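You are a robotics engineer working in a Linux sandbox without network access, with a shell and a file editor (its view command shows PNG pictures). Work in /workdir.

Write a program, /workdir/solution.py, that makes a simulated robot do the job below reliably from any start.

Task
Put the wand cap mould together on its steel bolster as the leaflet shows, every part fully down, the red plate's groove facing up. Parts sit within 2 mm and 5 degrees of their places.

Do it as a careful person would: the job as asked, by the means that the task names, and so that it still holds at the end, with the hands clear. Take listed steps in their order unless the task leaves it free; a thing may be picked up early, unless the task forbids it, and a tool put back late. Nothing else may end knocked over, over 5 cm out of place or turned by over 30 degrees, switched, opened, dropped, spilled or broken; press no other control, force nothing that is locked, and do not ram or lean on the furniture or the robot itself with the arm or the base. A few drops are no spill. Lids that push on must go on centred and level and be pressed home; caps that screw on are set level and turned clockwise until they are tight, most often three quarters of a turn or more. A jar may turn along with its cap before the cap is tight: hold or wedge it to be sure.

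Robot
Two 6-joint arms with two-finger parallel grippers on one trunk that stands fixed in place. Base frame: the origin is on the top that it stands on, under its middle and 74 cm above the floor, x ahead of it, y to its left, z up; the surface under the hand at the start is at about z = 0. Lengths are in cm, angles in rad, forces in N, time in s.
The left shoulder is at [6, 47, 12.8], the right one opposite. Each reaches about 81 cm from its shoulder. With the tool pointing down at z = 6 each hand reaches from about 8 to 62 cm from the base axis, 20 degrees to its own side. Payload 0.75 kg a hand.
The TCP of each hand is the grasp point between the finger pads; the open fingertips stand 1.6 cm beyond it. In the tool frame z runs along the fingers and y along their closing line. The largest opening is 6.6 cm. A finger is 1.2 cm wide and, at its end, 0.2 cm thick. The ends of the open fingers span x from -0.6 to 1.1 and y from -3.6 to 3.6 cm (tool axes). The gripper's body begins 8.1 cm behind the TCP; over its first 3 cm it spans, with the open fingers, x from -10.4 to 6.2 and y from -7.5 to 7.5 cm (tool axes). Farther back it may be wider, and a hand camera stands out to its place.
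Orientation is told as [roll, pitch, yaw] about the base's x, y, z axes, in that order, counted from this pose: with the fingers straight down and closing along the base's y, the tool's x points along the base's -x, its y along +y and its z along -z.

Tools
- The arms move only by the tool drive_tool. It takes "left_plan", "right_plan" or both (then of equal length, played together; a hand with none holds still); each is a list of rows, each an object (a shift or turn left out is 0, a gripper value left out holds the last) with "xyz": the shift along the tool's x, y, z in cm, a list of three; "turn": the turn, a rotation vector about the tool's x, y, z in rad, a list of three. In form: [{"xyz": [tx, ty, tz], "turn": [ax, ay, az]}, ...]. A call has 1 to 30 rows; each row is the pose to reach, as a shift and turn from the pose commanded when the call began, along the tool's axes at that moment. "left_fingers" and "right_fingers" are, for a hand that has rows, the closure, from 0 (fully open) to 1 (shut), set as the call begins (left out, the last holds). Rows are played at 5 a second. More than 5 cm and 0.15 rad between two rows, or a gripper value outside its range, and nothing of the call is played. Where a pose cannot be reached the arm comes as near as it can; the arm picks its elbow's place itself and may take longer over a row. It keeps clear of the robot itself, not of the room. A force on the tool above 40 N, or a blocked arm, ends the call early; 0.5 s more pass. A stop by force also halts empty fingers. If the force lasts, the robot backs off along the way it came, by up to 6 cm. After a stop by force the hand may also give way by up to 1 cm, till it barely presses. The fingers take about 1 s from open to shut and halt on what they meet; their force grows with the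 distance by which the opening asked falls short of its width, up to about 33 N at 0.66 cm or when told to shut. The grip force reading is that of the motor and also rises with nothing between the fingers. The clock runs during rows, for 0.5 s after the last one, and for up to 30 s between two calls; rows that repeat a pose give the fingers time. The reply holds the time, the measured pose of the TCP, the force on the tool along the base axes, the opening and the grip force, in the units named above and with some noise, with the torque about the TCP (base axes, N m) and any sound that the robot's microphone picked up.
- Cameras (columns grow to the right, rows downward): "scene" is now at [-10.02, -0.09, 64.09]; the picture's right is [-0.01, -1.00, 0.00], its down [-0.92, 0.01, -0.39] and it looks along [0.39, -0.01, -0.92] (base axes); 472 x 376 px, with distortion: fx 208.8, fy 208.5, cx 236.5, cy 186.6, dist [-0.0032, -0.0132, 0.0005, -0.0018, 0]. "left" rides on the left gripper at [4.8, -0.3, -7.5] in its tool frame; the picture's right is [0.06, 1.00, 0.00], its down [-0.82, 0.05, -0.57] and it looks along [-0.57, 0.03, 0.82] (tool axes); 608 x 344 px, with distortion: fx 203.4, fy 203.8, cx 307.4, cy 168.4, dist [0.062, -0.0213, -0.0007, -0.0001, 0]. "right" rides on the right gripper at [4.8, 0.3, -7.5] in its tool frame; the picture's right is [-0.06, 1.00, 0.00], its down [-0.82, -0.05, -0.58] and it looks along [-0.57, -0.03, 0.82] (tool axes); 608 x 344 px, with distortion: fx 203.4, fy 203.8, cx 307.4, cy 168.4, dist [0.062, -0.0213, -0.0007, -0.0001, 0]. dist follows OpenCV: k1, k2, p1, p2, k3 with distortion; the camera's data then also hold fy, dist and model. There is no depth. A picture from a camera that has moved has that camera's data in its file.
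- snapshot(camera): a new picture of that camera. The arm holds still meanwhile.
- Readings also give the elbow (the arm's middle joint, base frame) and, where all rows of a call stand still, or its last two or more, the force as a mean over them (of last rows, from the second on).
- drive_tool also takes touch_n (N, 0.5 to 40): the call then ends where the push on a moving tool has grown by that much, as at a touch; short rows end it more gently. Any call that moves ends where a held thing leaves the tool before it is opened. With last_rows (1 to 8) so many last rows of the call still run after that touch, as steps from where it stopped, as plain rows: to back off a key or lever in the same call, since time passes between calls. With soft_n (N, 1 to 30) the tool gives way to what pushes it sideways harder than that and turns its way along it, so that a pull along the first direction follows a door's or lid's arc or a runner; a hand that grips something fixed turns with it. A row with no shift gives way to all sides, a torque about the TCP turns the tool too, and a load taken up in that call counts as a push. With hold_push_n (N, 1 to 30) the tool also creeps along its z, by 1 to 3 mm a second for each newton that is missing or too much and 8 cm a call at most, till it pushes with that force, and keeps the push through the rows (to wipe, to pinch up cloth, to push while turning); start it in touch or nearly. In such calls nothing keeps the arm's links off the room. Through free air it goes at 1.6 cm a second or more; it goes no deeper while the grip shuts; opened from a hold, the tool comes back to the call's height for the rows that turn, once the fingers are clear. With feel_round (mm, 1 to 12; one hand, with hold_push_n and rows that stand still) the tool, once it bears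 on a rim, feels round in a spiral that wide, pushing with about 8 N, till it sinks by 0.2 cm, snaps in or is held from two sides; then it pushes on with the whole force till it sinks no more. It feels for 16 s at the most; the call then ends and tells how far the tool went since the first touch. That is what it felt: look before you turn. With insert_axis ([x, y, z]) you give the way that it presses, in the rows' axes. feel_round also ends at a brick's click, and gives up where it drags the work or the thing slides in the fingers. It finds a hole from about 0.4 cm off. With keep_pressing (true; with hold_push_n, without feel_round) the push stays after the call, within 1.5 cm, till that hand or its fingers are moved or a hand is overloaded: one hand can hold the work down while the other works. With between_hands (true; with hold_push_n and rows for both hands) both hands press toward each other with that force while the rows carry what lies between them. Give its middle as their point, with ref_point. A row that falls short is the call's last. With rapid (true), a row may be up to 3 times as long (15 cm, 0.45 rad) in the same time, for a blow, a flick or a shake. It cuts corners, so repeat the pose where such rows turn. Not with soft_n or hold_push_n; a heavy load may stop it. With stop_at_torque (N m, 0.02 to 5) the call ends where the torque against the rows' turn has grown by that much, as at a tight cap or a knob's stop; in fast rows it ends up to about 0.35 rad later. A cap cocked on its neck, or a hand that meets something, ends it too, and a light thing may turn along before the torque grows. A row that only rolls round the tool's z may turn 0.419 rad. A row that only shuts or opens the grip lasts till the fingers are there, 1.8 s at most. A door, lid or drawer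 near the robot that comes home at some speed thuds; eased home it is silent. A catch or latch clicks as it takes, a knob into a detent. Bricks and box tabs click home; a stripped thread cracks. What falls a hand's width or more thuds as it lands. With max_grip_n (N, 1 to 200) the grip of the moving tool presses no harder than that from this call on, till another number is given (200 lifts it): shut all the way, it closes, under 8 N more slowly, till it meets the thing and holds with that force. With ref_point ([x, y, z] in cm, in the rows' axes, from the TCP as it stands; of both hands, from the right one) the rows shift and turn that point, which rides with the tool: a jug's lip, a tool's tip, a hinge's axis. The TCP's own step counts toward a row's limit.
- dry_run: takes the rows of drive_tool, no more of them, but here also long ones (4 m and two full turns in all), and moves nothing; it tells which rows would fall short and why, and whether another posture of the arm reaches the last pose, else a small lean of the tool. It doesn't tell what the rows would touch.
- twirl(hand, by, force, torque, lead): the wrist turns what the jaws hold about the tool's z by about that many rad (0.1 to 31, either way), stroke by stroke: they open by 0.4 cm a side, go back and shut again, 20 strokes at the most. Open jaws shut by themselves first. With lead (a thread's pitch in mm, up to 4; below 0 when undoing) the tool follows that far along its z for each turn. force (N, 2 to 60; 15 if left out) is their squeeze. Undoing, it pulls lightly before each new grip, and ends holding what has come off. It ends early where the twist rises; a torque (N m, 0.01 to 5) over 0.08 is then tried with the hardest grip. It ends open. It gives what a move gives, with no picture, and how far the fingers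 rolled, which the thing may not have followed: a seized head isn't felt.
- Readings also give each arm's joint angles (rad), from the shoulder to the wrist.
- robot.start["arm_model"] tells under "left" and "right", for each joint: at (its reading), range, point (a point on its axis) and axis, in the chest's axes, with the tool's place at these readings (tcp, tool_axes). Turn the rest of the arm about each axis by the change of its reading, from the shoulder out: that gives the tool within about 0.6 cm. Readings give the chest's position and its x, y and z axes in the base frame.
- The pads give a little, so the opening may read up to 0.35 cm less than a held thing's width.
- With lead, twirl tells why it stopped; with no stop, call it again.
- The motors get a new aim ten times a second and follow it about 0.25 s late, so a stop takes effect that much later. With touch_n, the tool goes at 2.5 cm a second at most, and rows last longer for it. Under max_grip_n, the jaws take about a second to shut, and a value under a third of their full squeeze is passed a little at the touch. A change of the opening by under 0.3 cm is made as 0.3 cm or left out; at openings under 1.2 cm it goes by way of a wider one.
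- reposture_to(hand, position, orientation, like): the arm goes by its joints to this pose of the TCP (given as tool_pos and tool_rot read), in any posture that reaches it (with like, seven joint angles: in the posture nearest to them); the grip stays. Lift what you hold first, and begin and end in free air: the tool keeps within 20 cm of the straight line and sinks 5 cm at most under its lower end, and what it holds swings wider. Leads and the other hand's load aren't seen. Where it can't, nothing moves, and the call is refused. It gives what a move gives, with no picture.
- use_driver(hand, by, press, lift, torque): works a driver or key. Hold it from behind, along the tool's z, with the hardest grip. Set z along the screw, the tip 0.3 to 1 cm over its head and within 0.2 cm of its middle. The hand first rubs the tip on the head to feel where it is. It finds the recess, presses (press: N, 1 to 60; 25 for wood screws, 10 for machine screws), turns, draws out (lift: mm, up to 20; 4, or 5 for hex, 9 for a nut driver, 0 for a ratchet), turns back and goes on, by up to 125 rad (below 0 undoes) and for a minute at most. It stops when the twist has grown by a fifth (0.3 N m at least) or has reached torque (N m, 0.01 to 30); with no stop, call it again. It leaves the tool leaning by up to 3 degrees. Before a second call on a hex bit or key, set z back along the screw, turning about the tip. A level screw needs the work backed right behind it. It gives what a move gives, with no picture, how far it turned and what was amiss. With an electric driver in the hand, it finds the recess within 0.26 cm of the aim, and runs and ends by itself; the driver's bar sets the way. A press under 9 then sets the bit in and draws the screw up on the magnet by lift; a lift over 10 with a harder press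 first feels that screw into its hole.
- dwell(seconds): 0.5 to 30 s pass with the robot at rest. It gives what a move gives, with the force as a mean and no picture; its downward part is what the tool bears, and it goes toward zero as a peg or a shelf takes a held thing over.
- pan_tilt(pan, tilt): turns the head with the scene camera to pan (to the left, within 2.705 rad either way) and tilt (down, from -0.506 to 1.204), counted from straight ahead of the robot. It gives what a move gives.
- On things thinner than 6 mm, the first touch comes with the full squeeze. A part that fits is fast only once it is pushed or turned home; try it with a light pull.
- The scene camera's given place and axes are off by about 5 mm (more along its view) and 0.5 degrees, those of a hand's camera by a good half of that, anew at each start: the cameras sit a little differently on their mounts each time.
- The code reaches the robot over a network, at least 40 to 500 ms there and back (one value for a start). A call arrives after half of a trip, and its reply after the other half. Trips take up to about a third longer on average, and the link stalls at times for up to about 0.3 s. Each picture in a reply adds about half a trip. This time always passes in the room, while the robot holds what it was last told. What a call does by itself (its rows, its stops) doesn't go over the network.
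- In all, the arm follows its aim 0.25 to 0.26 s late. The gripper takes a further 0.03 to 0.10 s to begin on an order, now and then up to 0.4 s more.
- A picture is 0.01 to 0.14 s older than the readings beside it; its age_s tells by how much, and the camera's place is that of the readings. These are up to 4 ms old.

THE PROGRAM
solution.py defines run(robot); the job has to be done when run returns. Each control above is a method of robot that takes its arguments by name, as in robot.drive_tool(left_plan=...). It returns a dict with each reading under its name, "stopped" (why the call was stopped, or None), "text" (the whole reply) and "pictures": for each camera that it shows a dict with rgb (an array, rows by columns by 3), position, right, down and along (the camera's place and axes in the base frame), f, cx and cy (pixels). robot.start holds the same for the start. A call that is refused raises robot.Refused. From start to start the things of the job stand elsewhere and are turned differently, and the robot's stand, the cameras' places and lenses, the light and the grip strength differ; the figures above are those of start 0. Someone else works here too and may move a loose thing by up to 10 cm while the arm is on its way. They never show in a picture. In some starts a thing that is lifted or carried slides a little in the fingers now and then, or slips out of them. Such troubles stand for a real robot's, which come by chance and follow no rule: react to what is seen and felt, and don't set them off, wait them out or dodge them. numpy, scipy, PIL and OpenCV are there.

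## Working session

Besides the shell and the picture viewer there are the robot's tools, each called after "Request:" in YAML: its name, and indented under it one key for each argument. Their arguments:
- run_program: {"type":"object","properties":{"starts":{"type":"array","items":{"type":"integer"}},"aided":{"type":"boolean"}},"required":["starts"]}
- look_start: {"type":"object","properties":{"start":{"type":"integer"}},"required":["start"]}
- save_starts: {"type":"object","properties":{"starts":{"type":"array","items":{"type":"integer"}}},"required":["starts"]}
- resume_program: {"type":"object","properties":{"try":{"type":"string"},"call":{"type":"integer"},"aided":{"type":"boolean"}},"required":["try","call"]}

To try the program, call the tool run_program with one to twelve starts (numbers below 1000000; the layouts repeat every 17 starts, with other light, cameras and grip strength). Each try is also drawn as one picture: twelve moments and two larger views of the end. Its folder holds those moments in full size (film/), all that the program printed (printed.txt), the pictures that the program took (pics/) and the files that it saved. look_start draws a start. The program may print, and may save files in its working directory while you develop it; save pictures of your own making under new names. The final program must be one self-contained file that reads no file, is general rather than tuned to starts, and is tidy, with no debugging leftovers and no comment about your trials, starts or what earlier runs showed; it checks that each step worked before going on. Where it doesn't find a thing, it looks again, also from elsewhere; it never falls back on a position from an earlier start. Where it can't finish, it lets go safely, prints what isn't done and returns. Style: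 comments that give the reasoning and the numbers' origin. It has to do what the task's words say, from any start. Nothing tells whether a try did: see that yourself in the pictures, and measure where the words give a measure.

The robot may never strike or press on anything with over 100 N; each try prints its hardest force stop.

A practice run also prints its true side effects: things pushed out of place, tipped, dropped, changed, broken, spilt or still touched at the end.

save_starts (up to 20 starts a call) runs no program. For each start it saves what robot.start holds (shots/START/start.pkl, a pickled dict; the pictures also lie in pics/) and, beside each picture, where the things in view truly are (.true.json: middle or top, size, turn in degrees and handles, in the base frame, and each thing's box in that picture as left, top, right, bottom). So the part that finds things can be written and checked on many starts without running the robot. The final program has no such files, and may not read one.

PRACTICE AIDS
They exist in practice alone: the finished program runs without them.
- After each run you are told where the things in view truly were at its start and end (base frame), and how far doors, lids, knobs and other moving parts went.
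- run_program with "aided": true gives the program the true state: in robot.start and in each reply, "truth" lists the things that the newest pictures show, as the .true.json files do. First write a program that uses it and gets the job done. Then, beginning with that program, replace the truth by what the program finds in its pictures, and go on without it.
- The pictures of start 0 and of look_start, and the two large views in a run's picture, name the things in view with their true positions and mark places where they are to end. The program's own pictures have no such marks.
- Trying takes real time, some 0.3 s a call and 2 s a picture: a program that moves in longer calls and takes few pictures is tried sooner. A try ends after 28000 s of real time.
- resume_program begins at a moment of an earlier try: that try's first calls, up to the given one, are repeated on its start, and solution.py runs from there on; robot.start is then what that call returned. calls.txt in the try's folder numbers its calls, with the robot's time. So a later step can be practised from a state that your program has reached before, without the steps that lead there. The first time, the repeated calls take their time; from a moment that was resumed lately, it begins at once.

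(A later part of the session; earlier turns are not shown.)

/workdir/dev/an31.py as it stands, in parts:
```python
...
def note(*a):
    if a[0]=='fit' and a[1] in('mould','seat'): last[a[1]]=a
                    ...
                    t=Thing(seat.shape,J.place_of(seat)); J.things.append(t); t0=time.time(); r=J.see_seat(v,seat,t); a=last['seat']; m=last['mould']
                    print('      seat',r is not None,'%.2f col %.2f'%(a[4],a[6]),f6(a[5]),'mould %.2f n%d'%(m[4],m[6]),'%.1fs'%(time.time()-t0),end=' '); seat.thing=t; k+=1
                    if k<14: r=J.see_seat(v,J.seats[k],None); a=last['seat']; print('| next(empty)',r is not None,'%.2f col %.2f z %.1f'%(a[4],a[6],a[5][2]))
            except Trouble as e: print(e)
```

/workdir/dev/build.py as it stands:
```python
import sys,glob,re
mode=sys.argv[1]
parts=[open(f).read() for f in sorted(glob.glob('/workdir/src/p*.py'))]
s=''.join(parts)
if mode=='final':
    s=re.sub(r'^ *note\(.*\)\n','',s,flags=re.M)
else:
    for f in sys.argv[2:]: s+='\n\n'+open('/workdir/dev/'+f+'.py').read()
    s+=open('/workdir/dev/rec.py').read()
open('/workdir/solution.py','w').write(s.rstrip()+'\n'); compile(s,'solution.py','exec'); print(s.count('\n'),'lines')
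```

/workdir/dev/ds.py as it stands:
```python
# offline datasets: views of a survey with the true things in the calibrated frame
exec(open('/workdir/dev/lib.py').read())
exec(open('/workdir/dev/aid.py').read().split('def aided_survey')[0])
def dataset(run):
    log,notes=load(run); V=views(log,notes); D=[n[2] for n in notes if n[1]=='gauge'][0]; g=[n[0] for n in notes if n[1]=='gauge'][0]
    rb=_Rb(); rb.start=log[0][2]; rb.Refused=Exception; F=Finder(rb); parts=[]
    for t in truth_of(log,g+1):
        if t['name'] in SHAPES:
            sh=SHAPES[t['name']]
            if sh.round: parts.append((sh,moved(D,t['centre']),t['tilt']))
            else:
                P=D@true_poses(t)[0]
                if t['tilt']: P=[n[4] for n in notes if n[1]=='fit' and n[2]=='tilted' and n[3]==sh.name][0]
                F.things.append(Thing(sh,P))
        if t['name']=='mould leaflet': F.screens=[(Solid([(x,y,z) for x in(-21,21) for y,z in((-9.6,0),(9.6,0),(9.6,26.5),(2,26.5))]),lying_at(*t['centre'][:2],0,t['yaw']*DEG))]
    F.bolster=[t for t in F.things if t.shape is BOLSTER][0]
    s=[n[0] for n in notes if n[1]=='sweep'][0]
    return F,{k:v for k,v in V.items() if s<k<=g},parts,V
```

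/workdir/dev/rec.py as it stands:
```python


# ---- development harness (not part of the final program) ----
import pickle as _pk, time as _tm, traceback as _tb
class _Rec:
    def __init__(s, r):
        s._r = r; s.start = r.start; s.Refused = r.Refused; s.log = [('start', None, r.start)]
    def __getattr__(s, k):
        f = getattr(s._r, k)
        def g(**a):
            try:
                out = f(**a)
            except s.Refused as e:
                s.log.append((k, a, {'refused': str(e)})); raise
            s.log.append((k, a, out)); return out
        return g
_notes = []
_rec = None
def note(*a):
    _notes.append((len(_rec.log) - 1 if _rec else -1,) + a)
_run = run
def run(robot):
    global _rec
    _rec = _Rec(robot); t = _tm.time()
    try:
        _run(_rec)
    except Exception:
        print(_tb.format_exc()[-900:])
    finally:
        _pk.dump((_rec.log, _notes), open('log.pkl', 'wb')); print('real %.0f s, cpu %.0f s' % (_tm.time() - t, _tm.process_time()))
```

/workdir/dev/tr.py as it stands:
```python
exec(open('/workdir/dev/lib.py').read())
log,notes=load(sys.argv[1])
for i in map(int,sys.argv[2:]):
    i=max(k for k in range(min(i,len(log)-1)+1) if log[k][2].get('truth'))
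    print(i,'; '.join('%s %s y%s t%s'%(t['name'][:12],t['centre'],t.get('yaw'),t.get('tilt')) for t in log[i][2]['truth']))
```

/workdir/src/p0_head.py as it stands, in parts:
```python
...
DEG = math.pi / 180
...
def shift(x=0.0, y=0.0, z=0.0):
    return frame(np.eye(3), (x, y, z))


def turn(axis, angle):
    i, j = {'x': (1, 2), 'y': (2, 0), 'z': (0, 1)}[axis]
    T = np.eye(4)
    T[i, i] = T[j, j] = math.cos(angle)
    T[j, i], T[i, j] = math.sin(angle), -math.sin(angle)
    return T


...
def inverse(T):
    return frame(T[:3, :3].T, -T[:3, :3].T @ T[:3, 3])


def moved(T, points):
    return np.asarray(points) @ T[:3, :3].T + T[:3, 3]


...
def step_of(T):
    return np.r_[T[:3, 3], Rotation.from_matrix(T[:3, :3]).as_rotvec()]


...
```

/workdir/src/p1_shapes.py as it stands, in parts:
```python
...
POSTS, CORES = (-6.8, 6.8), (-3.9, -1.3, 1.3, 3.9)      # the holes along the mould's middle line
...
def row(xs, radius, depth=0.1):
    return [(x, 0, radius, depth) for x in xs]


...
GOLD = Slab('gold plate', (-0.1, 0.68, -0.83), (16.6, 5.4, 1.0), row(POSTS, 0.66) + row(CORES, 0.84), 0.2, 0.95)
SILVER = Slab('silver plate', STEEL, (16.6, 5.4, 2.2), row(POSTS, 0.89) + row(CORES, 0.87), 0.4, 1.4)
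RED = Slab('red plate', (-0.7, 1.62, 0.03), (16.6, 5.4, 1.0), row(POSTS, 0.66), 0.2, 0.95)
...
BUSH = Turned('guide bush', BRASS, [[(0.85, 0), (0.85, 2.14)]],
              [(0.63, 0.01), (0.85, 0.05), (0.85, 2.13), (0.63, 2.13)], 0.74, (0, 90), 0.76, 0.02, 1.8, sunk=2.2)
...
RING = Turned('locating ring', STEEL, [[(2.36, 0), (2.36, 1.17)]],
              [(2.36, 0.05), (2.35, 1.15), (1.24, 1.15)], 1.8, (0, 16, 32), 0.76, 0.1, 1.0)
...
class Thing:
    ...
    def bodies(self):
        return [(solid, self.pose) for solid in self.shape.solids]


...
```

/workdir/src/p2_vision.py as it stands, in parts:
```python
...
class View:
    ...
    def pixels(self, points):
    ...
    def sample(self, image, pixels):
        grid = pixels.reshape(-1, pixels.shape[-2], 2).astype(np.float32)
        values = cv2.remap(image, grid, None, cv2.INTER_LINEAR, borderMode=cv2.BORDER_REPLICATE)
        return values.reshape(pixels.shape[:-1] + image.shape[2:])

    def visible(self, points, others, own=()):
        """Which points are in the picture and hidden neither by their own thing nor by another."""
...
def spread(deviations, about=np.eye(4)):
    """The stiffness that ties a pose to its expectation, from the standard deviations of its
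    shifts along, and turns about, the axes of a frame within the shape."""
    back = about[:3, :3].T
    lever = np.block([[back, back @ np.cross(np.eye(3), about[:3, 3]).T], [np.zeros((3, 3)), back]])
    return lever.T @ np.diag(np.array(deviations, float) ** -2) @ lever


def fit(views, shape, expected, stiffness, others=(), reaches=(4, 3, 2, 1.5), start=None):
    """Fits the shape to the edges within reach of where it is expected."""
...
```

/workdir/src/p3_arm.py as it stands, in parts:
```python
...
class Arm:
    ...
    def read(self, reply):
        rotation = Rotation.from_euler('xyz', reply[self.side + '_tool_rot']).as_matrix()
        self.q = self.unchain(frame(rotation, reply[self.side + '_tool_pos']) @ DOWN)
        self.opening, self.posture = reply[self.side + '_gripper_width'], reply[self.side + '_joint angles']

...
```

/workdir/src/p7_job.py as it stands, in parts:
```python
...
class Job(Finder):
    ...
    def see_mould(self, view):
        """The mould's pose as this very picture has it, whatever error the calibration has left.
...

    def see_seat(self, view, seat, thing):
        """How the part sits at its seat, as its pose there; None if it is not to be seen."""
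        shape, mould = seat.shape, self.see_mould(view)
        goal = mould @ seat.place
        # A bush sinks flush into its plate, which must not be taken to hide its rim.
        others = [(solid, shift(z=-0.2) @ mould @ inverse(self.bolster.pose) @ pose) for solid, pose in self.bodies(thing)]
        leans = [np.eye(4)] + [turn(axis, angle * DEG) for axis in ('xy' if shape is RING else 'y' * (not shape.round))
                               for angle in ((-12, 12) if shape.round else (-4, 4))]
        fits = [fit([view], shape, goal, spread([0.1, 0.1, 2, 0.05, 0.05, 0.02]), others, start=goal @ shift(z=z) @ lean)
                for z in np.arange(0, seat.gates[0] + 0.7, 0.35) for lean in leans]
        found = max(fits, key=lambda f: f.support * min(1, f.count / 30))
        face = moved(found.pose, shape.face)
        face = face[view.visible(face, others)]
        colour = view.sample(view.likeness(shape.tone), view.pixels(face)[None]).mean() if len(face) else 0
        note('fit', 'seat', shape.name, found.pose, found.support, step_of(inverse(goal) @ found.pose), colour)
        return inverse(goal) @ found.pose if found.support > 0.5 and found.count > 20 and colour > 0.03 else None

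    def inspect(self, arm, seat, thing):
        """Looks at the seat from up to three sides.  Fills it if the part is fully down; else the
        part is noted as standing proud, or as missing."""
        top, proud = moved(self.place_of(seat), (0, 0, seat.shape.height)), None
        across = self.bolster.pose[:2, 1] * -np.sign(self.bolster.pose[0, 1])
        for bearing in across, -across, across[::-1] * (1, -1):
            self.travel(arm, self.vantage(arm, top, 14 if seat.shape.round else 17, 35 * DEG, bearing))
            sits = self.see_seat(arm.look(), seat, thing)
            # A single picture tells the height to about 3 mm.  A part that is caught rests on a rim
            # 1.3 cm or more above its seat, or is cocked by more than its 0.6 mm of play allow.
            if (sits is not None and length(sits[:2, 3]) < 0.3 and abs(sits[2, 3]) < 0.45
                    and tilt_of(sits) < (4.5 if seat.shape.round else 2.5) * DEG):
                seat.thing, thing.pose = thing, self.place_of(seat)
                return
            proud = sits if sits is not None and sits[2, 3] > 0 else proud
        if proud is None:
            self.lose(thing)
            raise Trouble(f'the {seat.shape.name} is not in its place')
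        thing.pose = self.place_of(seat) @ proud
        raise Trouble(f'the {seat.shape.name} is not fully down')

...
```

View /workdir/view/a.png

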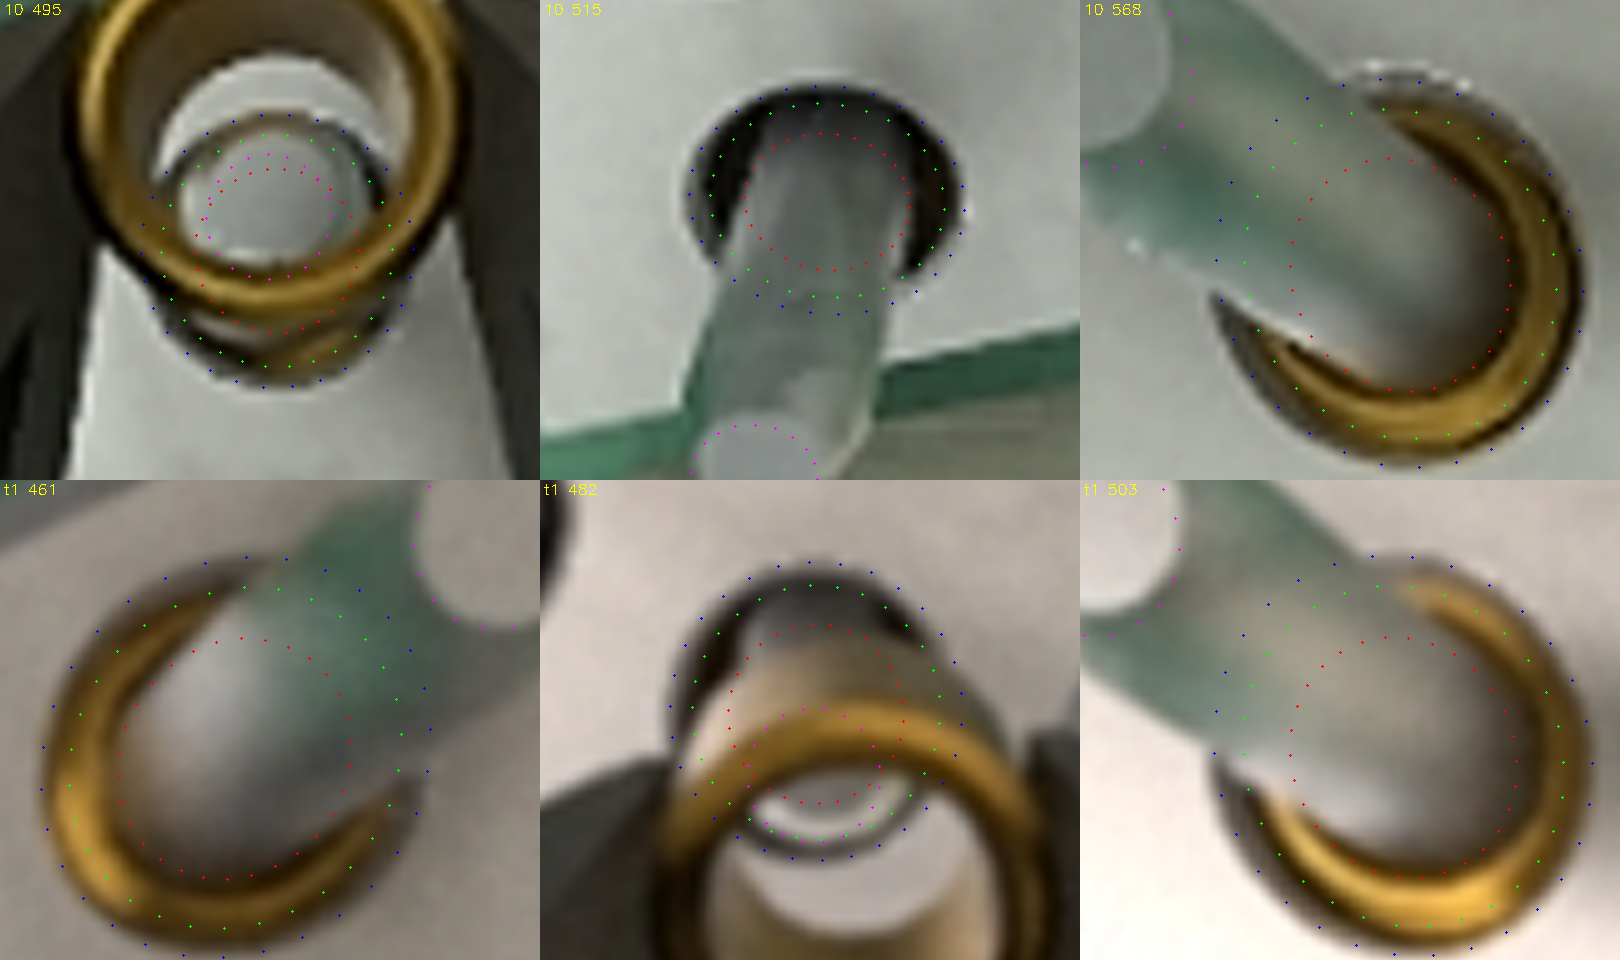

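```bash
cd /workdir && python - <<'E'
p='src/p1_shapes.py'; s=open(p).read()
s=s.replace("row(POSTS, 0.89) + row(CORES, 0.87)","row(POSTS, 0.98, 0) + row(CORES, 0.87)")
open(p,'w').write(s)
p='src/p7_job.py'; s=open(p).read()
a=s.index("    def see_seat(self, view, seat, thing):"); b=s.index("    def inspect(self, arm, seat, thing):")
s=s[:a]+'''    def see_seat(self, view, seat, thing):
        """How the part sits at its seat, as its pose there; None if it is not to be seen."""
        shape, mould = seat.shape, self.see_mould(view)
        goal, heights = mould @ seat.place, np.arange(0, seat.gates[-1] + 0.7, 0.3)
        # The plate in which a bush lies flush must not be taken to hide it.
        others = [(solid, shift(z=-0.2) @ mould @ inverse(self.bolster.pose) @ pose) for solid, pose in self.bodies(thing)]
        likeness = view.likeness(shape.tone)

        def colour(pose):
            face = moved(pose, shape.face)
            face = face[view.visible(face, others)]
            return view.sample(likeness, view.pixels(face)[None]).mean() if len(face) else 0.0

        if shape is BUSH:       # sunk in, it has no edges of its own: what counts is how high its brass reaches
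            colours = np.array([colour(goal @ shift(z=z)) for z in heights])
            note('fit', 'seat', shape.name, goal, colours.max(), np.zeros(6), colours)
            return shift(z=heights[colours > 0.6 * colours.max()].max()) if colours.max() > 0.1 else None
        leans = [np.eye(4)] + [turn(axis, angle * DEG) for axis in ('xy' if shape is RING else 'y' * (not shape.round))
                               for angle in ((-14, 14) if shape.round else (-4, 4))]
        fits = [fit([view], shape, goal, spread([0.1, 0.1, 2, 0.05, 0.05, 0.02]), others, start=goal @ shift(z=z) @ lean)
                for z in heights for lean in leans]
        found = max(fits, key=lambda f: f.support * min(1, f.count / 30))
        note('fit', 'seat', shape.name, found.pose, found.support, step_of(inverse(goal) @ found.pose), colour(found.pose))
        return inverse(goal) @ found.pose if found.support > 0.55 and found.count > 20 and colour(found.pose) > 0.03 else None

'''+s[b:]
s=s.replace("np.arange(0, seat.gates[-1] + 0.7, 0.3)","np.arange(0, seat.gates[0] + 0.7, 0.3)")
open(p,'w').write(s)
p='dev/an31.py'; s=open(p).read()
s=s.replace("'%.2f col %.2f'%(a[4],a[6])","'%.2f col %s'%(a[4],np.round(a[6],2))").replace("'%.2f col %.2f z %.1f'%(a[4],a[6],a[5][2])","'%.2f z %.1f'%(a[4],a[5][2])")
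open(p,'w').write(s)
E
OMP_NUM_THREADS=1 timeout 500 python dev/an31.py 015_start10 015_start1 2>&1 | cut -c1-250 | sed 's/ old .*//' | grep -A1 "bush mould\|silver plate mould\|red plate mould"
```

```text
10 443 silver plate mould 1.00 n57 [-0.   -0.04  0.    0.05  0.01 -0.04]
      seat True 0.90 col 0.64 [ 0.12 -0.02  0.1  -0.02  0.63 -0.32] mould 1.00 n64 0.8s | next(empty) False 0.00 z 0.0
10 495 guide bush mould 0.86 n142 [0.08 0.06 0.12 0.08 0.13 0.15]
      seat True 0.29 col [0.29 0.24 0.15 0.06 0.07 0.03 0.   0.   0.   0.   0.   0.   0.02 0.04 0.02 0.05 0.02 0.01] [0. 0. 0. 0. 0. 0.] mould 0.87 n260 0.1s | next(empty) False 0.01 z 0.0
10 546 guide bush mould 0.72 n253 [ 0.06  0.1  -0.02  0.17  0.1  -0.1 ]
      seat True 0.39 col [0.39 0.2  0.17 0.05 0.01 0.01 0.   0.   0.   0.   0.   0.   0.   0.   0.   0.   0.   0.  ] [0. 0. 0. 0. 0. 0.] mould 0.76 n216 0.3s | next(empty) False 1.00 z -0.8
--
10 591 red plate mould 0.84 n75 [ 0.15 -0.01  0.01  0.04  0.01  0.03]
      seat True 1.00 col 0.41 [ 0.11 -0.04  0.17  1.07  0.34 -0.03] mould 1.00 n68 0.5s | next(empty) False 0.23 z -0.1
--
10 670 sprue bush mould 0.98 n197 [ 0.12  0.11 -0.11  0.01  0.26  0.17]
      seat True 0.94 col 0.51 [-0.05 -0.03 -0.1  -0.2   1.55  0.  ] mould 0.95 n258 0.2s | next(empty) False 0.27 z 0.3
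--
t1 388 silver plate mould 1.00 n63 [ 0.02  0.01 -0.06 -0.04  0.05 -0.16]
      seat True 0.83 col 0.73 [-0.05 -0.11  0.06  0.01  0.34 -0.24] mould 1.00 n65 0.9s | next(empty) False 0.00 z 0.0
t1 440 guide bush mould 0.95 n206 [-0.02  0.06  0.04  0.47 -0.06 -0.15]
      seat True 0.37 col [0.37 0.23 0.08 0.04 0.01 0.01 0.01 0.01 0.01 0.   0.   0.   0.   0.   0.   0.   0.   0.  ] [0. 0. 0. 0. 0. 0.] mould 0.97 n170 0.1s | next(empty) False 0.00 z 0.0
t1 482 guide bush mould 0.69 n259 [ 0.06  0.09  0.03  0.52 -0.01 -0.17]
      seat True 0.53 col [0.53 0.37 0.22 0.14 0.07 0.01 0.   0.   0.   0.   0.   0.   0.   0.   0.   0.   0.   0.  ] [0. 0. 0. 0. 0. 0.] mould 0.83 n194 0.2s | next(empty) False 0.68 z 0.0
--
t1 530 red plate mould 0.97 n63 [ 0.08  0.03 -0.06  0.01  0.08 -0.13]
      seat True 1.00 col 0.42 [-0.02 -0.03 -0.1  -0.81  0.87 -0.37] mould 1.00 n46 0.5s | next(empty) False 0.16 z -0.0
--
t1 614 sprue bush mould 0.98 n156 [ 0.02  0.01 -0.04  0.09 -0.1  -0.23]
      seat True 0.91 col 0.14 [-0.    0.01 -0.27  3.54 -3.28  0.  ] mould 0.95 n140 0.2s | next(empty) False 0.24 z 0.1
```

```bash
cd /workdir && python dev/build.py dev
```

```text
1811 lines
```

Request:
run_program:
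  starts: [34,35,39,41,44,46]
  aided: true

```text
start 34: the program ran to its end; ended at 1397 s after 788 calls; force stops 0; side effects: none; picture: runs/017_start34/film.png
truly, at the start (base frame, cm): mould bolster middle [32.4, 2.9, 1.2], turned -89.0 degrees; gold stripper plate middle [34.8, 36.0, 2.1], turned 0.0 degrees; silver cavity plate middle [22.6, -4.7, 1.1], turned -97.0 degrees; red runner plate middle [34.8, 44.5, 2.1], turned 0.0 degrees; blue top plate middle [34.8, 27.5, 2.3], turned 0.0 degrees; core pin middle [15.6, -8.9, 2.3], turned -10.0 degrees; core pin middle [43.0, -14.4, 2.3], turned 23.0 degrees; core pin middle [8.6, -27.7, 2.3], turned -112.0 degrees; core pin middle [18.3, -22.5, 2.3], turned -127.0 degrees; guide pillar middle [36.8, -14.5, 4.1], turned -90.0 degrees; guide bush middle [36.8, -24.9, 1.7], turned -90.0 degrees; guide pillar middle [36.8, -19.7, 4.1], turned -90.0 degrees; guide bush middle [41.8, 3.5, 1.1], turned 3.0 degrees; sprue bush middle [24.1, -36.6, 1.4], turned -138.0 degrees; locating ring middle [37.7, -45.0, 0.6], turned -167.0 degrees; core rack middle [33.8, -25.3, 0.7], turned -90.0 degrees
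truly, at the end (base frame, cm): mould bolster middle [32.4, 2.9, 1.2], turned -89.0 degrees; gold stripper plate middle [32.4, 2.8, 2.9], turned 91.0 degrees; silver cavity plate middle [32.5, 2.9, 4.5], turned -89.0 degrees; red runner plate middle [32.4, 2.8, 6.1], turned 91.0 degrees; blue top plate middle [32.5, 2.8, 7.3], turned 91.0 degrees; guide pillar middle [32.3, 9.6, 4.3], turned 60.0 degrees; sprue bush middle [15.7, -32.6, 1.4], turned 89.0 degrees; locating ring middle [37.7, -45.0, 0.6], turned -167.0 degrees; blue hose plug middle [47.1, 50.2, 0.7], turned 180.0 degrees; black hose plug middle [47.1, -45.7, 0.7], turned 0.0 degrees; plate board middle [34.8, 31.7, 0.8], turned -90.0 degrees; blue hose plug middle [51.5, 50.2, 0.7], turned -180.0 degrees; black hose plug middle [51.5, -45.7, 0.7], turned 0.0 degrees; blue air hose middle [49.3, 39.1, 0.4]; core rack middle [33.8, -25.3, 0.7], turned -90.0 degrees; blue hose plug middle [55.6, 50.2, 0.7], turned 180.0 degrees
sprue bush: the sprue bush cannot be put in as it is held
sprue bush: the sprue bush cannot be put in as it is held
sprue bush: the right arm was stopped: stopped in row 11 (right hand): the held thing left the tool; the commanded pose is now the measured one
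sprue bush: the sprue bush is not where it was
sprue bush: the fingers did not close on the sprue bush
sprue bush: the fingers did not close on the sprue bush
sprue bush: the fingers did not close on the sprue bush
sprue bush: the fingers did not close on the sprue bush
Not done: sprue bush, locating ring
real 1929 s, cpu 167 s

start 35: the program ran to its end; ended at 2348 s after 1453 calls; force stops 0; side effects: none; picture: runs/017_start35/film.png
truly, at the start (base frame, cm): mould bolster middle [29.3, 2.8, 1.2], turned -78.0 degrees; gold stripper plate middle [34.3, 36.2, 2.1], turned -1.0 degrees; silver cavity plate middle [34.0, 19.2, 2.7], turned -1.0 degrees; red runner plate middle [34.5, 44.7, 2.1], turned -1.0 degrees; blue top plate middle [34.2, 27.7, 2.3], turned -1.0 degrees; core pin middle [32.6, -47.4, 2.3], turned 16.0 degrees; core pin middle [40.8, 4.4, 2.3], turned 48.0 degrees; core pin middle [15.5, -34.2, 2.3], turned -44.0 degrees; core pin middle [21.1, -34.4, 2.3], turned -180.0 degrees; guide pillar middle [35.2, -13.1, 4.1], turned -89.0 degrees; guide bush middle [35.4, -23.5, 1.7], turned -89.0 degrees; guide pillar middle [35.3, -18.3, 4.1], turned -89.0 degrees; guide bush middle [42.7, -34.9, 1.1], turned -5.0 degrees; sprue bush middle [10.7, -23.9, 1.4], turned -153.0 degrees; locating ring middle [41.7, -16.2, 0.6], turned -59.0 degrees; core rack middle [32.4, -23.9, 0.7], turned -89.0 degrees
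truly, at the end (base frame, cm): mould bolster middle [29.3, 2.8, 1.2], turned -78.0 degrees; gold stripper plate middle [29.3, 2.8, 2.9], turned 102.0 degrees; silver cavity plate middle [29.3, 2.8, 4.5], turned 102.0 degrees; red runner plate middle [34.5, 44.7, 2.1], turned -1.0 degrees; blue top plate middle [34.2, 27.7, 2.3], turned -1.0 degrees; guide pillar middle [27.9, 9.5, 4.3], turned 65.0 degrees; guide bush middle [28.0, 9.5, 4.5], turned 133.0 degrees; guide pillar middle [30.7, -3.8, 4.3], turned -178.0 degrees; guide bush middle [40.7, -44.6, 1.1], turned -31.0 degrees; sprue bush middle [10.7, -23.9, 1.4], turned -153.0 degrees; locating ring middle [41.7, -16.2, 0.6], turned -59.0 degrees; blue hose plug middle [47.1, 50.2, 0.7], turned 180.0 degrees; plate board middle [34.2, 31.9, 0.8], turned -91.0 degrees; black hose plug middle [47.1, -45.7, 0.7], turned 0.0 degrees; blue hose plug middle [51.5, 50.2, 0.7], turned -180.0 degrees; black hose plug middle [51.5, -45.7, 0.7], turned 0.0 degrees
guide bush: the guide bush is not fully down
guide bush: the guide bush is not where it was
guide bush: the guide bush does not go in
guide bush: the guide bush cannot be put in as it is held
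guide bush: the guide bush does not go in
guide bush: the guide bush does not go in
guide bush: the guide bush does not go in
guide bush: the guide bush does not go in
Not done: guide bush, guide bush, red plate, blue plate, sprue bush, locating ring
real 4591 s, cpu 160 s

start 39: the program ran to its end; ended at 1829 s after 1098 calls; force stops 0; side effects: none; picture: runs/017_start39/film.png
truly, at the start (base frame, cm): mould bolster middle [29.6, 1.7, 1.2], turned -82.0 degrees; gold stripper plate middle [34.8, 35.9, 2.1], turned 0.0 degrees; silver cavity plate middle [34.8, 18.9, 2.7], turned 0.0 degrees; red runner plate middle [34.8, 44.4, 2.1], turned 0.0 degrees; blue top plate middle [34.8, 27.4, 2.3], turned 0.0 degrees; core pin middle [27.2, -44.0, 2.3], turned 105.0 degrees; core pin middle [41.8, -25.2, 2.3], turned 163.0 degrees; core pin middle [18.4, -21.8, 2.3], turned -147.0 degrees; core pin middle [13.6, -25.0, 2.3], turned -39.0 degrees; guide pillar middle [36.8, -14.5, 4.1], turned -90.0 degrees; guide bush middle [36.8, -24.9, 1.7], turned -90.0 degrees; guide pillar middle [36.8, -19.7, 4.1], turned -90.0 degrees; guide bush middle [42.9, -9.7, 1.1], turned 170.0 degrees; sprue bush middle [14.2, -36.5, 1.4], turned -165.0 degrees; locating ring middle [42.4, -16.4, 1.3], turned 1.0 degrees; core rack middle [33.8, -25.3, 0.7], turned -90.0 degrees
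truly, at the end (base frame, cm): mould bolster middle [29.6, 1.7, 1.2], turned -81.0 degrees; gold stripper plate middle [29.7, 1.8, 2.9], turned 99.0 degrees; silver cavity plate middle [29.8, 1.8, 4.5], turned 98.0 degrees; red runner plate middle [34.8, 44.5, 2.1], turned 0.0 degrees; blue top plate middle [34.8, 27.5, 2.3], turned 0.0 degrees; core pin middle [30.2, -2.1, 3.1], turned 25.0 degrees; core pin middle [29.5, 3.0, 3.1], turned 45.0 degrees; core pin middle [29.1, 5.6, 3.1], turned 87.0 degrees; core pin middle [29.8, 0.5, 3.1], turned -119.0 degrees; guide pillar middle [28.6, 8.5, 4.3], turned -172.0 degrees; guide bush middle [36.8, -24.9, 1.7], turned -90.0 degrees; guide pillar middle [30.6, -5.0, 4.3], turned -114.0 degrees; guide bush middle [42.9, -9.7, 1.1], turned 170.0 degrees; sprue bush middle [14.2, -36.5, 1.4], turned -165.0 degrees; locating ring middle [42.4, -16.4, 1.3], turned 1.0 degrees; blue hose plug middle [47.1, 50.2, 0.7], turned 180.0 degrees
guide pillar: the guide pillar does not go in
guide pillar: the guide pillar is not in its place
guide pillar: the guide pillar is not in its place
core pin: the right arm was stopped: stopped in row 8 (right hand): the held thing left the tool; the commanded pose is now the measured one
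silver plate: the mould is not where it was
silver plate: the mould was not found again
silver plate: the mould was not found again
silver plate: the mould was not found again
silver plate: the mould was not found again
silver plate: the mould was not found again
silver plate: the mould was not found again
silver plate: the mould was not found again
Not done: silver plate, guide bush, guide bush, red plate, blue plate, sprue bush, locating ring
real 2698 s, cpu 237 s

start 41: the program ran to its end; ended at 2561 s after 1550 calls; force stops 0; side effects: none; picture: runs/017_start41/film.png
truly, at the start (base frame, cm): mould bolster middle [32.7, -3.3, 1.2], turned -89.0 degrees; gold stripper plate middle [34.8, 31.0, 2.1], turned 0.0 degrees; silver cavity plate middle [34.8, 14.0, 2.7], turned 0.0 degrees; red runner plate middle [34.8, 39.5, 2.1], turned 0.0 degrees; blue top plate middle [34.8, 22.5, 2.3], turned 0.0 degrees; core pin middle [24.7, -0.5, 2.3], turned -87.0 degrees; core pin middle [41.9, 0.1, 2.3], turned 173.0 degrees; core pin middle [30.0, -29.9, 2.9], turned -90.0 degrees; core pin middle [14.1, -25.5, 2.3], turned -30.0 degrees; guide pillar middle [36.6, -19.4, 4.1], turned -90.0 degrees; guide bush middle [36.6, -29.8, 1.7], turned -90.0 degrees; guide pillar middle [36.6, -24.6, 4.1], turned -90.0 degrees; guide bush middle [21.7, -46.2, 1.1], turned 178.0 degrees; sprue bush middle [13.6, -33.7, 1.4], turned 117.0 degrees; locating ring middle [45.4, -34.7, 0.9], turned 60.0 degrees; mould leaflet middle [59.0, -2.7, 13.3], turned -83.0 degrees
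truly, at the end (base frame, cm): mould bolster middle [32.7, -3.3, 1.2], turned -89.0 degrees; gold stripper plate middle [32.7, -3.4, 2.9], turned 91.0 degrees; silver cavity plate middle [32.7, -3.5, 4.5], turned 91.0 degrees; red runner plate middle [32.7, -3.5, 6.1], turned 91.0 degrees; blue top plate middle [32.7, -3.5, 7.3], turned 91.0 degrees; guide pillar middle [32.5, 3.4, 4.3], turned 138.0 degrees; sprue bush middle [32.7, -3.5, 8.1], turned 121.0 degrees; locating ring middle [32.7, -3.2, 9.4], turned -26.0 degrees; black hose plug middle [47.1, -50.7, 0.7], turned 0.0 degrees; blue hose plug middle [47.1, 45.2, 0.7], turned 180.0 degrees; core rack middle [33.7, -30.3, 0.7], turned -90.0 degrees; blue hose plug middle [51.5, 45.2, 0.7], turned -180.0 degrees; black hose plug middle [51.5, -50.7, 0.7], turned 0.0 degrees; plate board middle [34.8, 26.7, 0.8], turned -90.0 degrees; black air hose middle [49.3, -39.5, 0.4]; blue hose plug middle [55.6, 45.2, 0.7], turned 180.0 degrees
locating ring: the locating ring is not in its place
locating ring: no locating ring is to be found
locating ring: no locating ring is to be found
locating ring: no locating ring is to be found
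locating ring: no locating ring is to be found
locating ring: no locating ring is to be found
locating ring: no locating ring is to be found
locating ring: no locating ring is to be found
Not done: locating ring
real 3605 s, cpu 266 s

start 44: the program ran to its end; ended at 1130 s after 687 calls; force stops 0; side effects: none; picture: runs/017_start44/film.png
truly, at the start (base frame, cm): mould bolster middle [32.8, 3.7, 1.2], turned -89.0 degrees; gold stripper plate middle [34.8, 36.0, 2.1], turned 0.0 degrees; silver cavity plate middle [34.8, 19.0, 2.7], turned 0.0 degrees; red runner plate middle [34.8, 44.5, 2.1], turned 0.0 degrees; blue top plate middle [34.8, 27.5, 2.3], turned 0.0 degrees; core pin middle [25.5, 4.8, 2.3], turned 3.0 degrees; core pin middle [41.3, -5.2, 2.3], turned -159.0 degrees; core pin middle [24.9, -26.0, 2.3], turned -173.0 degrees; core pin middle [12.0, -32.7, 2.3], turned -116.0 degrees; guide pillar middle [36.8, -14.5, 4.1], turned -90.0 degrees; guide bush middle [36.8, -24.9, 1.7], turned -90.0 degrees; guide pillar middle [36.8, -19.7, 4.1], turned -90.0 degrees; guide bush middle [13.0, -7.7, 1.1], turned 99.0 degrees; sprue bush middle [13.1, -24.4, 1.4], turned -9.0 degrees; locating ring middle [29.7, -18.9, 2.0], turned -111.0 degrees; plate board middle [34.8, 31.7, 0.8], turned -90.0 degrees
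truly, at the end (base frame, cm): mould bolster middle [32.8, 3.7, 1.2], turned -89.0 degrees; gold stripper plate middle [32.9, 3.7, 2.9], turned 91.0 degrees; silver cavity plate middle [32.9, 3.6, 4.5], turned 91.0 degrees; red runner plate middle [33.0, 3.7, 6.1], turned 91.0 degrees; blue top plate middle [32.3, 3.7, 8.2], turned 91.0 degrees; guide pillar middle [32.8, 10.5, 4.3], turned -168.0 degrees; sprue bush middle [13.1, -24.4, 1.4], turned -9.0 degrees; locating ring middle [29.7, -18.9, 2.0], turned -111.0 degrees; blue hose plug middle [47.1, 50.2, 0.7], turned 180.0 degrees; black hose plug middle [47.1, -45.7, 0.7], turned 0.0 degrees; plate board middle [34.8, 31.7, 0.8], turned -90.0 degrees; blue hose plug middle [51.5, 50.2, 0.7], turned -180.0 degrees; black hose plug middle [51.5, -45.7, 0.7], turned 0.0 degrees; blue air hose middle [49.3, 39.1, 0.4]; core rack middle [33.8, -25.3, 0.7], turned -90.0 degrees; blue hose plug middle [55.6, 50.2, 0.7], turned 180.0 degrees
blue plate: the blue plate is not in its place
blue plate: no blue plate is to be found
blue plate: no blue plate is to be found
blue plate: no blue plate is to be found
blue plate: no blue plate is to be found
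blue plate: no blue plate is to be found
blue plate: no blue plate is to be found
blue plate: no blue plate is to be found
Not done: blue plate, sprue bush, locating ring
real 1691 s, cpu 143 s

start 46: the program ran to its end; ended at 651 s after 404 calls; force stops 6, the hardest at 53 N; side effects: mould core0 is still touched; picture: runs/017_start46/film.png
truly, at the start (base frame, cm): mould bolster middle [29.9, -3.2, 1.2], turned -90.0 degrees; gold stripper plate middle [34.8, 31.0, 2.1], turned 0.0 degrees; silver cavity plate middle [21.8, 14.1, 2.0], turned 7.0 degrees; red runner plate middle [34.8, 39.5, 2.1], turned 0.0 degrees; blue top plate middle [34.8, 22.5, 2.3], turned 0.0 degrees; core pin middle [44.7, -45.3, 0.9], turned 93.0 degrees; core pin middle [16.6, 0.4, 2.3], turned 28.0 degrees; core pin middle [16.0, -28.2, 2.3], turned 50.0 degrees; core pin middle [22.8, -29.0, 2.3], turned -117.0 degrees; guide pillar middle [36.8, -19.5, 4.1], turned -90.0 degrees; guide bush middle [36.8, -29.9, 1.7], turned -90.0 degrees; guide pillar middle [36.8, -24.7, 4.1], turned -90.0 degrees; guide bush middle [41.9, -10.8, 1.1], turned 3.0 degrees; sprue bush middle [16.7, -34.0, 1.4], turned 52.0 degrees; locating ring middle [33.0, -47.4, 0.6], turned 176.0 degrees; plate board middle [34.8, 26.7, 0.8], turned -90.0 degrees
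truly, at the end (base frame, cm): mould bolster middle [29.9, -3.2, 1.2], turned -90.0 degrees; gold stripper plate middle [34.8, 31.0, 2.1], turned 0.0 degrees; silver cavity plate middle [21.8, 14.1, 2.0], turned 7.0 degrees; red runner plate middle [34.8, 39.5, 2.1], turned 0.0 degrees; blue top plate middle [34.8, 22.5, 2.3], turned 0.0 degrees; core pin middle [21.3, -48.4, 0.9], turned 90.0 degrees; core pin middle [29.9, 0.6, 3.1], turned -30.0 degrees; core pin middle [29.9, -4.5, 3.1], turned -88.0 degrees; core pin middle [29.9, -2.0, 3.1], turned 126.0 degrees; guide pillar middle [29.9, 3.6, 4.3], turned 137.0 degrees; guide bush middle [36.8, -29.9, 1.7], turned -90.0 degrees; guide pillar middle [30.0, -10.0, 4.3], turned -59.0 degrees; guide bush middle [41.9, -10.8, 1.1], turned 3.0 degrees; sprue bush middle [16.7, -34.0, 1.4], turned 52.0 degrees; locating ring middle [33.0, -47.4, 0.6], turned 176.0 degrees; core rack middle [33.8, -30.3, 0.7], turned -90.0 degrees
core pin: the right arm was stopped: stopped in row 2 (right hand): the force on the tool passed its limit at 40 N (the readings are from after the stop); the commanded pose is now the measured one
core pin: the core pin cannot be put in as it is held
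core pin: the right arm was stopped: stopped in row 2 (right hand): the force on the tool passed its limit at 41 N (the readings are from after the stop); the commanded pose is now the measured one
core pin: the core pin cannot be put in as it is held
core pin: the right arm was stopped: stopped in row 3 (right hand): the force on the tool passed its limit at 44 N (the readings are from after the stop); the commanded pose is now the measured one
core pin: the core pin cannot be put in as it is held
core pin: the right arm was stopped: stopped in row 2 (right hand): the force on the tool passed its limit at 40 N (the readings are from after the stop); the commanded pose is now the measured one
core pin: the core pin cannot be put in as it is held
Stopped: the right arm was stopped: stopped in row 2 (right hand): the force on the tool passed its limit at 53 N (the readings are from after the stop); the commanded pose is now the measured one
Not done: core pin, gold plate, silver plate, guide bush, guide bush, red plate, blue plate, sprue bush, locating ring
real 833 s, cpu 72 s
```

```bash
cd /workdir && python dev/show.py 017_start34 0 9999 -lower -cal -guess | cut -c1-190 | awk '/plan sprue/{f=1} f' | head -60
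```

```text
597 plan sprue bush right @[ 23.9  -36.64   0.  ]t0 @[0.13 0.09 3.23]t164
603 fit pre sprue bush @[ 23.82 -36.72  -0.18]t0 0.69 [-0.08 -0.07 -0.18  0.05 -0.03 -0.17] 0.88
615 reached [-0.08 -0.06 -0.14]
616 fit pre sprue bush @[ 23.8  -36.72  -0.25]t0 0.84 [-0.01 -0.01 -0.07  0.12 -0.14 -0.09] 0.88
617 shut sprue bush 2.27
619 fit grip sprue bush @[ 23.99 -36.71   3.38]t1 0.80 [ 0.01  0.08 -0.    0.09 -0.73 -0.03]
619 trouble the sprue bush cannot be put in as it is held
623 trouble the sprue bush cannot be put in as it is held
630 fit grip sprue bush @[ 18.88 -36.     4.07]t4 0.88 [-0.12  0.01  0.37  0.01  4.69 -0.  ]
645 plan sprue bush right @[ 19. -36.   0.]t0 @[-0.   -0.48  3.12]t176
650 fit pre sprue bush @[ 19.32 -35.9   -0.09]t0 0.91 [-0.16 -0.29 -0.09 -0.08  0.    3.16] 0.90
657 reached [ 0.05  0.01 -0.03]
658 fit pre sprue bush @[ 19.31 -35.94  -0.23]t0 0.91 [-0.01  0.03 -0.13 -0.12 -0.01 -2.62] 0.89
659 shut sprue bush 2.27
660 trouble the right arm was stopped: stopped in row 11 (right hand): the held thing left the tool; the commanded pose is now the measured one
680 plan sprue bush right @[ 15.92 -32.52  -0.05]t0 @[-0.15 -0.03  3.23]t164
685 fit pre sprue bush @[ 16.22 -32.68  -0.08]t0 0.34 [ 0.3  -0.14 -0.03 -0.02 -0.04  7.01] 0.55
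685 trouble the sprue bush is not where it was
713 plan sprue bush right @[ 15.93 -32.51  -0.04]t0 @[0.23 0.42 3.12]t176
717 fit pre sprue bush @[ 15.37 -32.92  -0.05]t0 0.40 [-0.51 -0.47 -0.01  0.01 -0.01  0.31] 0.73
723 reached [-0.08 -0.    0.08]
724 fit pre sprue bush @[ 15.21 -33.21  -0.03]t0 0.34 [-0.12 -0.31  0.02  0.02  0.01  0.05] 0.63
727 reached [-0.03  0.05  0.09]
728 shut sprue bush 1.07
729 trouble the fingers did not close on the sprue bush
734 plan sprue bush right @[ 15.21 -33.21  -0.03]t0 @[0.21 0.43 3.12]t176
737 fit pre sprue bush @[ 15.26 -33.06  -0.02]t0 0.43 [0.03 0.16 0.   0.   0.01 0.78] 0.74
743 reached [-0.01  0.06  0.  ]
744 fit pre sprue bush @[ 15.11 -33.18  -0.05]t0 0.28 [-0.13 -0.13 -0.03 -0.    0.03  1.18] 0.59
747 reached [-0.04 -0.05  0.05]
748 shut sprue bush 1.05
749 trouble the fingers did not close on the sprue bush
754 plan sprue bush right @[ 15.11 -33.18  -0.05]t0 @[0.23 0.42 3.12]t176
757 fit pre sprue bush @[ 15.21 -33.02  -0.05]t0 0.40 [ 0.08  0.16  0.   -0.    0.    0.77] 0.74
763 reached [-0.01  0.01  0.05]
764 fit pre sprue bush @[ 15.3  -32.92  -0.04]t0 0.32 [ 0.09  0.11  0.    0.02 -0.03 -0.01] 0.58
765 shut sprue bush 1.07
766 trouble the fingers did not close on the sprue bush
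771 plan sprue bush right @[ 15.3  -32.92  -0.04]t0 @[0.28 0.39 3.12]t176
774 fit pre sprue bush @[ 15.21 -32.92  -0.07]t0 0.44 [-0.1  -0.01 -0.03  0.01 -0.    0.01] 0.77
782 reached [-0.05 -0.   -0.05]
783 fit pre sprue bush @[ 15.31 -32.84  -0.11]t0 0.28 [ 0.1   0.08 -0.04  0.08 -0.07 -1.89] 0.59
784 shut sprue bush 1.07
785 trouble the fingers did not close on the sprue bush
660 drive_tool {'stopped': 'stopped in row 11 (right hand): the held thing left the tool; the commanded pose is now the measured one'}
```

```bash
cd /workdir && python dev/show.py 017_start35 0 9999 -lower -cal -guess | cut -c1-230 | awk '/plan guide bush/{f=1} f' | head -70
```

```text
437 plan guide bush right @[ 36.03 -23.02   0.61]t0 @[0.51 0.49 2.5 ]t160
444 fit pre guide bush @[ 35.69 -23.14   0.6 ]t0 0.57 [-0.33 -0.12 -0.01 -0.   -0.   -0.01] 0.92
451 reached [-0.   -0.03  0.01]
452 fit pre guide bush @[ 35.65 -23.16   0.65]t0 0.53 [-0.04 -0.02  0.05 -0.01 -0.    0.  ] 0.90
453 shut guide bush 1.67
455 fit grip guide bush @[ 35.69 -23.21   4.12]t1 0.84 [-0.04 -0.02 -0.02 -0.09  1.1  -0.03]
460 fit grip guide bush @[27.88  9.76  9.31]t0 0.78 [-0.03 -0.    0.04  0.04  0.28  0.01]
460 fit mould bolster @[29.42  3.07  0.08]t1 0.88 [ 0.    0.02  0.08 -0.53  0.18  0.08] 182
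472 lowered guide bush 1.43 1.69 [4.4, 2.1999999999999997]
480 fit mould bolster @[29.55  3.05  0.03]t0 0.80 [ 0.05  0.15  0.03 -0.17 -0.23 -0.7 ] 251
480 fit seat guide bush @[28.21  9.73  3.4 ]t0 0.50 [0. 0. 0. 0. 0. 0.] [0.39 0.5  0.44 0.17 0.18 0.02 0.02 0.01 0.01 0.   0.   0.   0.05 0.12 0.16 0.26 0.2  0.28]
483 fit mould bolster @[29.49  3.07  0.02]t1 0.78 [ 0.02  0.09  0.02 -0.74 -0.06 -0.37] 273
483 fit seat guide bush @[28.15  9.74  3.41]t1 0.50 [0. 0. 0. 0. 0. 0.] [0.29 0.5  0.5  0.38 0.24 0.08 0.02 0.03 0.   0.   0.   0.   0.   0.   0.   0.   0.   0.  ]
486 fit mould bolster @[29.47  3.09  0.07]t1 0.74 [-0.    0.08  0.07 -0.57  0.21 -0.34] 231
486 fit seat guide bush @[28.12  9.74  3.49]t1 0.46 [0. 0. 0. 0. 0. 0.] [0.4  0.46 0.46 0.3  0.12 0.09 0.01 0.01 0.01 0.01 0.   0.   0.   0.   0.   0.   0.   0.  ]
486 trouble the guide bush is not fully down
490 plan guide bush left @[27.97  9.71  4.3 ]t0 @[0.49 0.13 3.07]t176
497 fit pre guide bush @[28.05 10.06  4.3 ]t0 0.59 [-0.32  0.16  0.    0.01 -0.    0.  ] 0.55
503 reached [-0.01 -0.03  0.1 ]
504 fit pre guide bush @[28.14 10.    4.31]t0 0.73 [0.07 0.07 0.01 0.01 0.01 0.01] 0.48
504 trouble the guide bush is not where it was
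632 plan guide bush right @[ 43.24 -34.34  -0.03]t0 @[0.83 0.21 2.3 ]t145
640 fit pre guide bush @[ 43.02 -34.33   0.01]t0 0.56 [-0.22  0.01  0.04 -0.02  0.04 -0.03] 0.96
647 reached [ 0.   -0.03  0.04]
648 fit pre guide bush @[ 42.96 -34.31  -0.03]t0 0.68 [-0.05  0.02 -0.04 -0.04  0.03  0.16] 0.94
649 shut guide bush 1.67
651 fit grip guide bush @[ 43.07 -34.37   3.46]t0 0.83 [-0.08 -0.03 -0.07  0.06  0.51  0.04]
655 fit grip guide bush @[27.83  9.82  9.59]t1 0.74 [-0.04 -0.05  0.06 -0.17 -0.63 -0.11]
655 fit mould bolster @[29.39  3.15  0.01]t0 0.90 [-0.01  0.11  0.01 -0.37 -0.01 -0.31] 138
669 lowered guide bush 2.26 1.55 [4.4, 2.1999999999999997]
674 fit grip guide bush @[27.87  9.8   9.74]t4 0.82 [-0.12  0.01  0.27 -0.13 -4.64 -0.09]
674 fit mould bolster @[29.36  3.19  0.02]t0 0.93 [-0.06  0.09  0.02 -0.35 -0.1  -0.2 ] 136
677 fit grip guide bush @[28.02  9.82  9.29]t1 0.82 [-0.01  0.01  0.01  0.01 -0.26  0.01]
690 lowered guide bush 1.92 1.24 [4.4, 2.1999999999999997]
695 fit grip guide bush @[27.81  9.68  9.63]t3 0.71 [ 0.06 -0.01 -0.02  0.18 -3.03  0.15]
695 fit mould bolster @[29.36  3.22  0.05]t0 0.88 [-0.09  0.1   0.05 -0.39  0.03 -0.13] 121
698 fit grip guide bush @[28.18  9.95  9.69]t1 0.80 [ 0.    0.    0.01  0.05 -1.05  0.05]
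712 lowered guide bush 1.92 1.28 [4.4, 2.1999999999999997]
717 fit grip guide bush @[27.86  9.67  9.61]t3 0.76 [ 0.04 -0.   -0.04  0.08 -2.22  0.07]
717 fit mould bolster @[29.34  3.23  0.02]t0 0.81 [-0.1   0.08  0.02 -0.33  0.01 -0.12] 113
730 lowered guide bush 2.02 1.33 [4.4, 2.1999999999999997]
735 fit grip guide bush @[27.95  9.83  9.64]t2 0.74 [ 0.02  0.01 -0.01  0.12 -1.7   0.12]
735 fit mould bolster @[29.33  3.24 -0.08]t0 0.96 [-0.12  0.07 -0.08 -0.45  0.01  0.14] 99
748 lowered guide bush 2.15 1.35 [4.4, 2.1999999999999997]
753 fit grip guide bush @[27.86  9.72  9.68]t2 0.67 [ 0.03  0.   -0.03  0.13 -2.03  0.14]
753 fit mould bolster @[29.32  3.2  -0.08]t0 0.96 [-0.08  0.05 -0.08 -0.43  0.03  0.17] 96
766 lowered guide bush 2.18 1.38 [4.4, 2.1999999999999997]
768 trouble the guide bush does not go in
775 fit grip guide bush @[27.67  9.75  9.3 ]t1 0.68 [-0.   -0.    0.02  0.07 -0.39  0.08]
775 fit mould bolster @[29.31  3.23 -0.06]t0 0.94 [-0.11  0.05 -0.06 -0.41  0.02  0.2 ] 88
788 lowered guide bush 2.13 1.37 [4.4, 2.1999999999999997]
793 fit grip guide bush @[27.87  9.78  9.64]t1 0.66 [ 0.01  0.   -0.    0.06 -0.89  0.08]
793 fit mould bolster @[29.35  3.22 -0.07]t0 0.96 [-0.09  0.08 -0.07 -0.44  0.02  0.2 ] 95
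807 lowered guide bush 2.15 1.37 [4.4, 2.1999999999999997]
812 fit grip guide bush @[27.94  9.77  9.55]t2 0.60 [ 0.03  0.01 -0.03  0.04 -1.69  0.05]
812 fit mould bolster @[29.33  3.23 -0.1 ]t0 0.95 [-0.1   0.07 -0.1  -0.44  0.02  0.16] 92
827 lowered guide bush 2.19 1.41 [4.4, 2.1999999999999997]
832 fit grip guide bush @[27.86  9.75  9.73]t1 0.61 [ 0.02 -0.   -0.    0.07 -1.11  0.09]
832 fit mould bolster @[29.35  3.23 -0.06]t0 0.91 [-0.1   0.09 -0.06 -0.44  0.02  0.13] 91
845 lowered guide bush 2.17 1.42 [4.4, 2.1999999999999997]
850 fit grip guide bush @[27.89  9.78  9.7 ]t1 0.62 [ 0.   -0.    0.    0.03 -0.41  0.04]
850 fit mould bolster @[29.34  3.24 -0.05]t0 0.97 [-0.11  0.08 -0.05 -0.43  0.03  0.15] 88
863 lowered guide bush 2.17 1.41 [4.4, 2.1999999999999997]
865 trouble the guide bush cannot be put in as it is held
872 fit grip guide bush @[ 40.15 -44.78   5.25]t91 0.86 [-0.02  0.02 -0.06  0.15 -0.46  0.21]
888 plan guide bush right @[ 40.21 -44.72   0.85]t90 @[0.99 0.27 2.37]t140
891 fit pre guide bush @[ 40.4  -44.81   0.78]t90 0.74 [-0.12  0.17  0.09  0.91  0.28 -0.  ] 0.94
898 reached [ 0.03 -0.02 -0.1 ]
899 fit pre guide bush @[ 40.49 -44.73   0.75]t90 0.86 [-0.03  0.    0.11  0.08 -0.02 -0.  ] 0.89
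900 shut guide bush 1.67
```

```bash
cd /workdir && python dev/tr.py 017_start35 480 504 | tr ';' '\n' | grep -i "bush\|silver\|pillar"; python dev/show.py 017_start35 pics 460 480 483 486 497 504
```

```text
 silver cavit [29.4, 2.8, 4.5] y101.0 t0
 guide pillar [28.0, 9.5, 4.3] y57.0 t2
 guide bush [28.0, 9.5, 5.2] y131.0 t2
 guide pillar [30.7, -3.9, 4.3] y-176.0 t0
 guide bush [42.7, -34.9, 1.1] y-5.0 t0
 sprue bush [10.7, -23.9, 1.4] y-153.0 t0
 silver cavit [29.4, 2.8, 4.5] y101.0 t0
 guide pillar [28.0, 9.5, 4.3] y57.0 t2
 guide bush [28.0, 9.5, 5.2] y131.0 t2
 guide pillar [30.7, -3.9, 4.3] y-176.0 t0
 guide bush [42.7, -34.9, 1.1] y-5.0 t0
 sprue bush [10.7, -23.9, 1.4] y-153.0 t0
```

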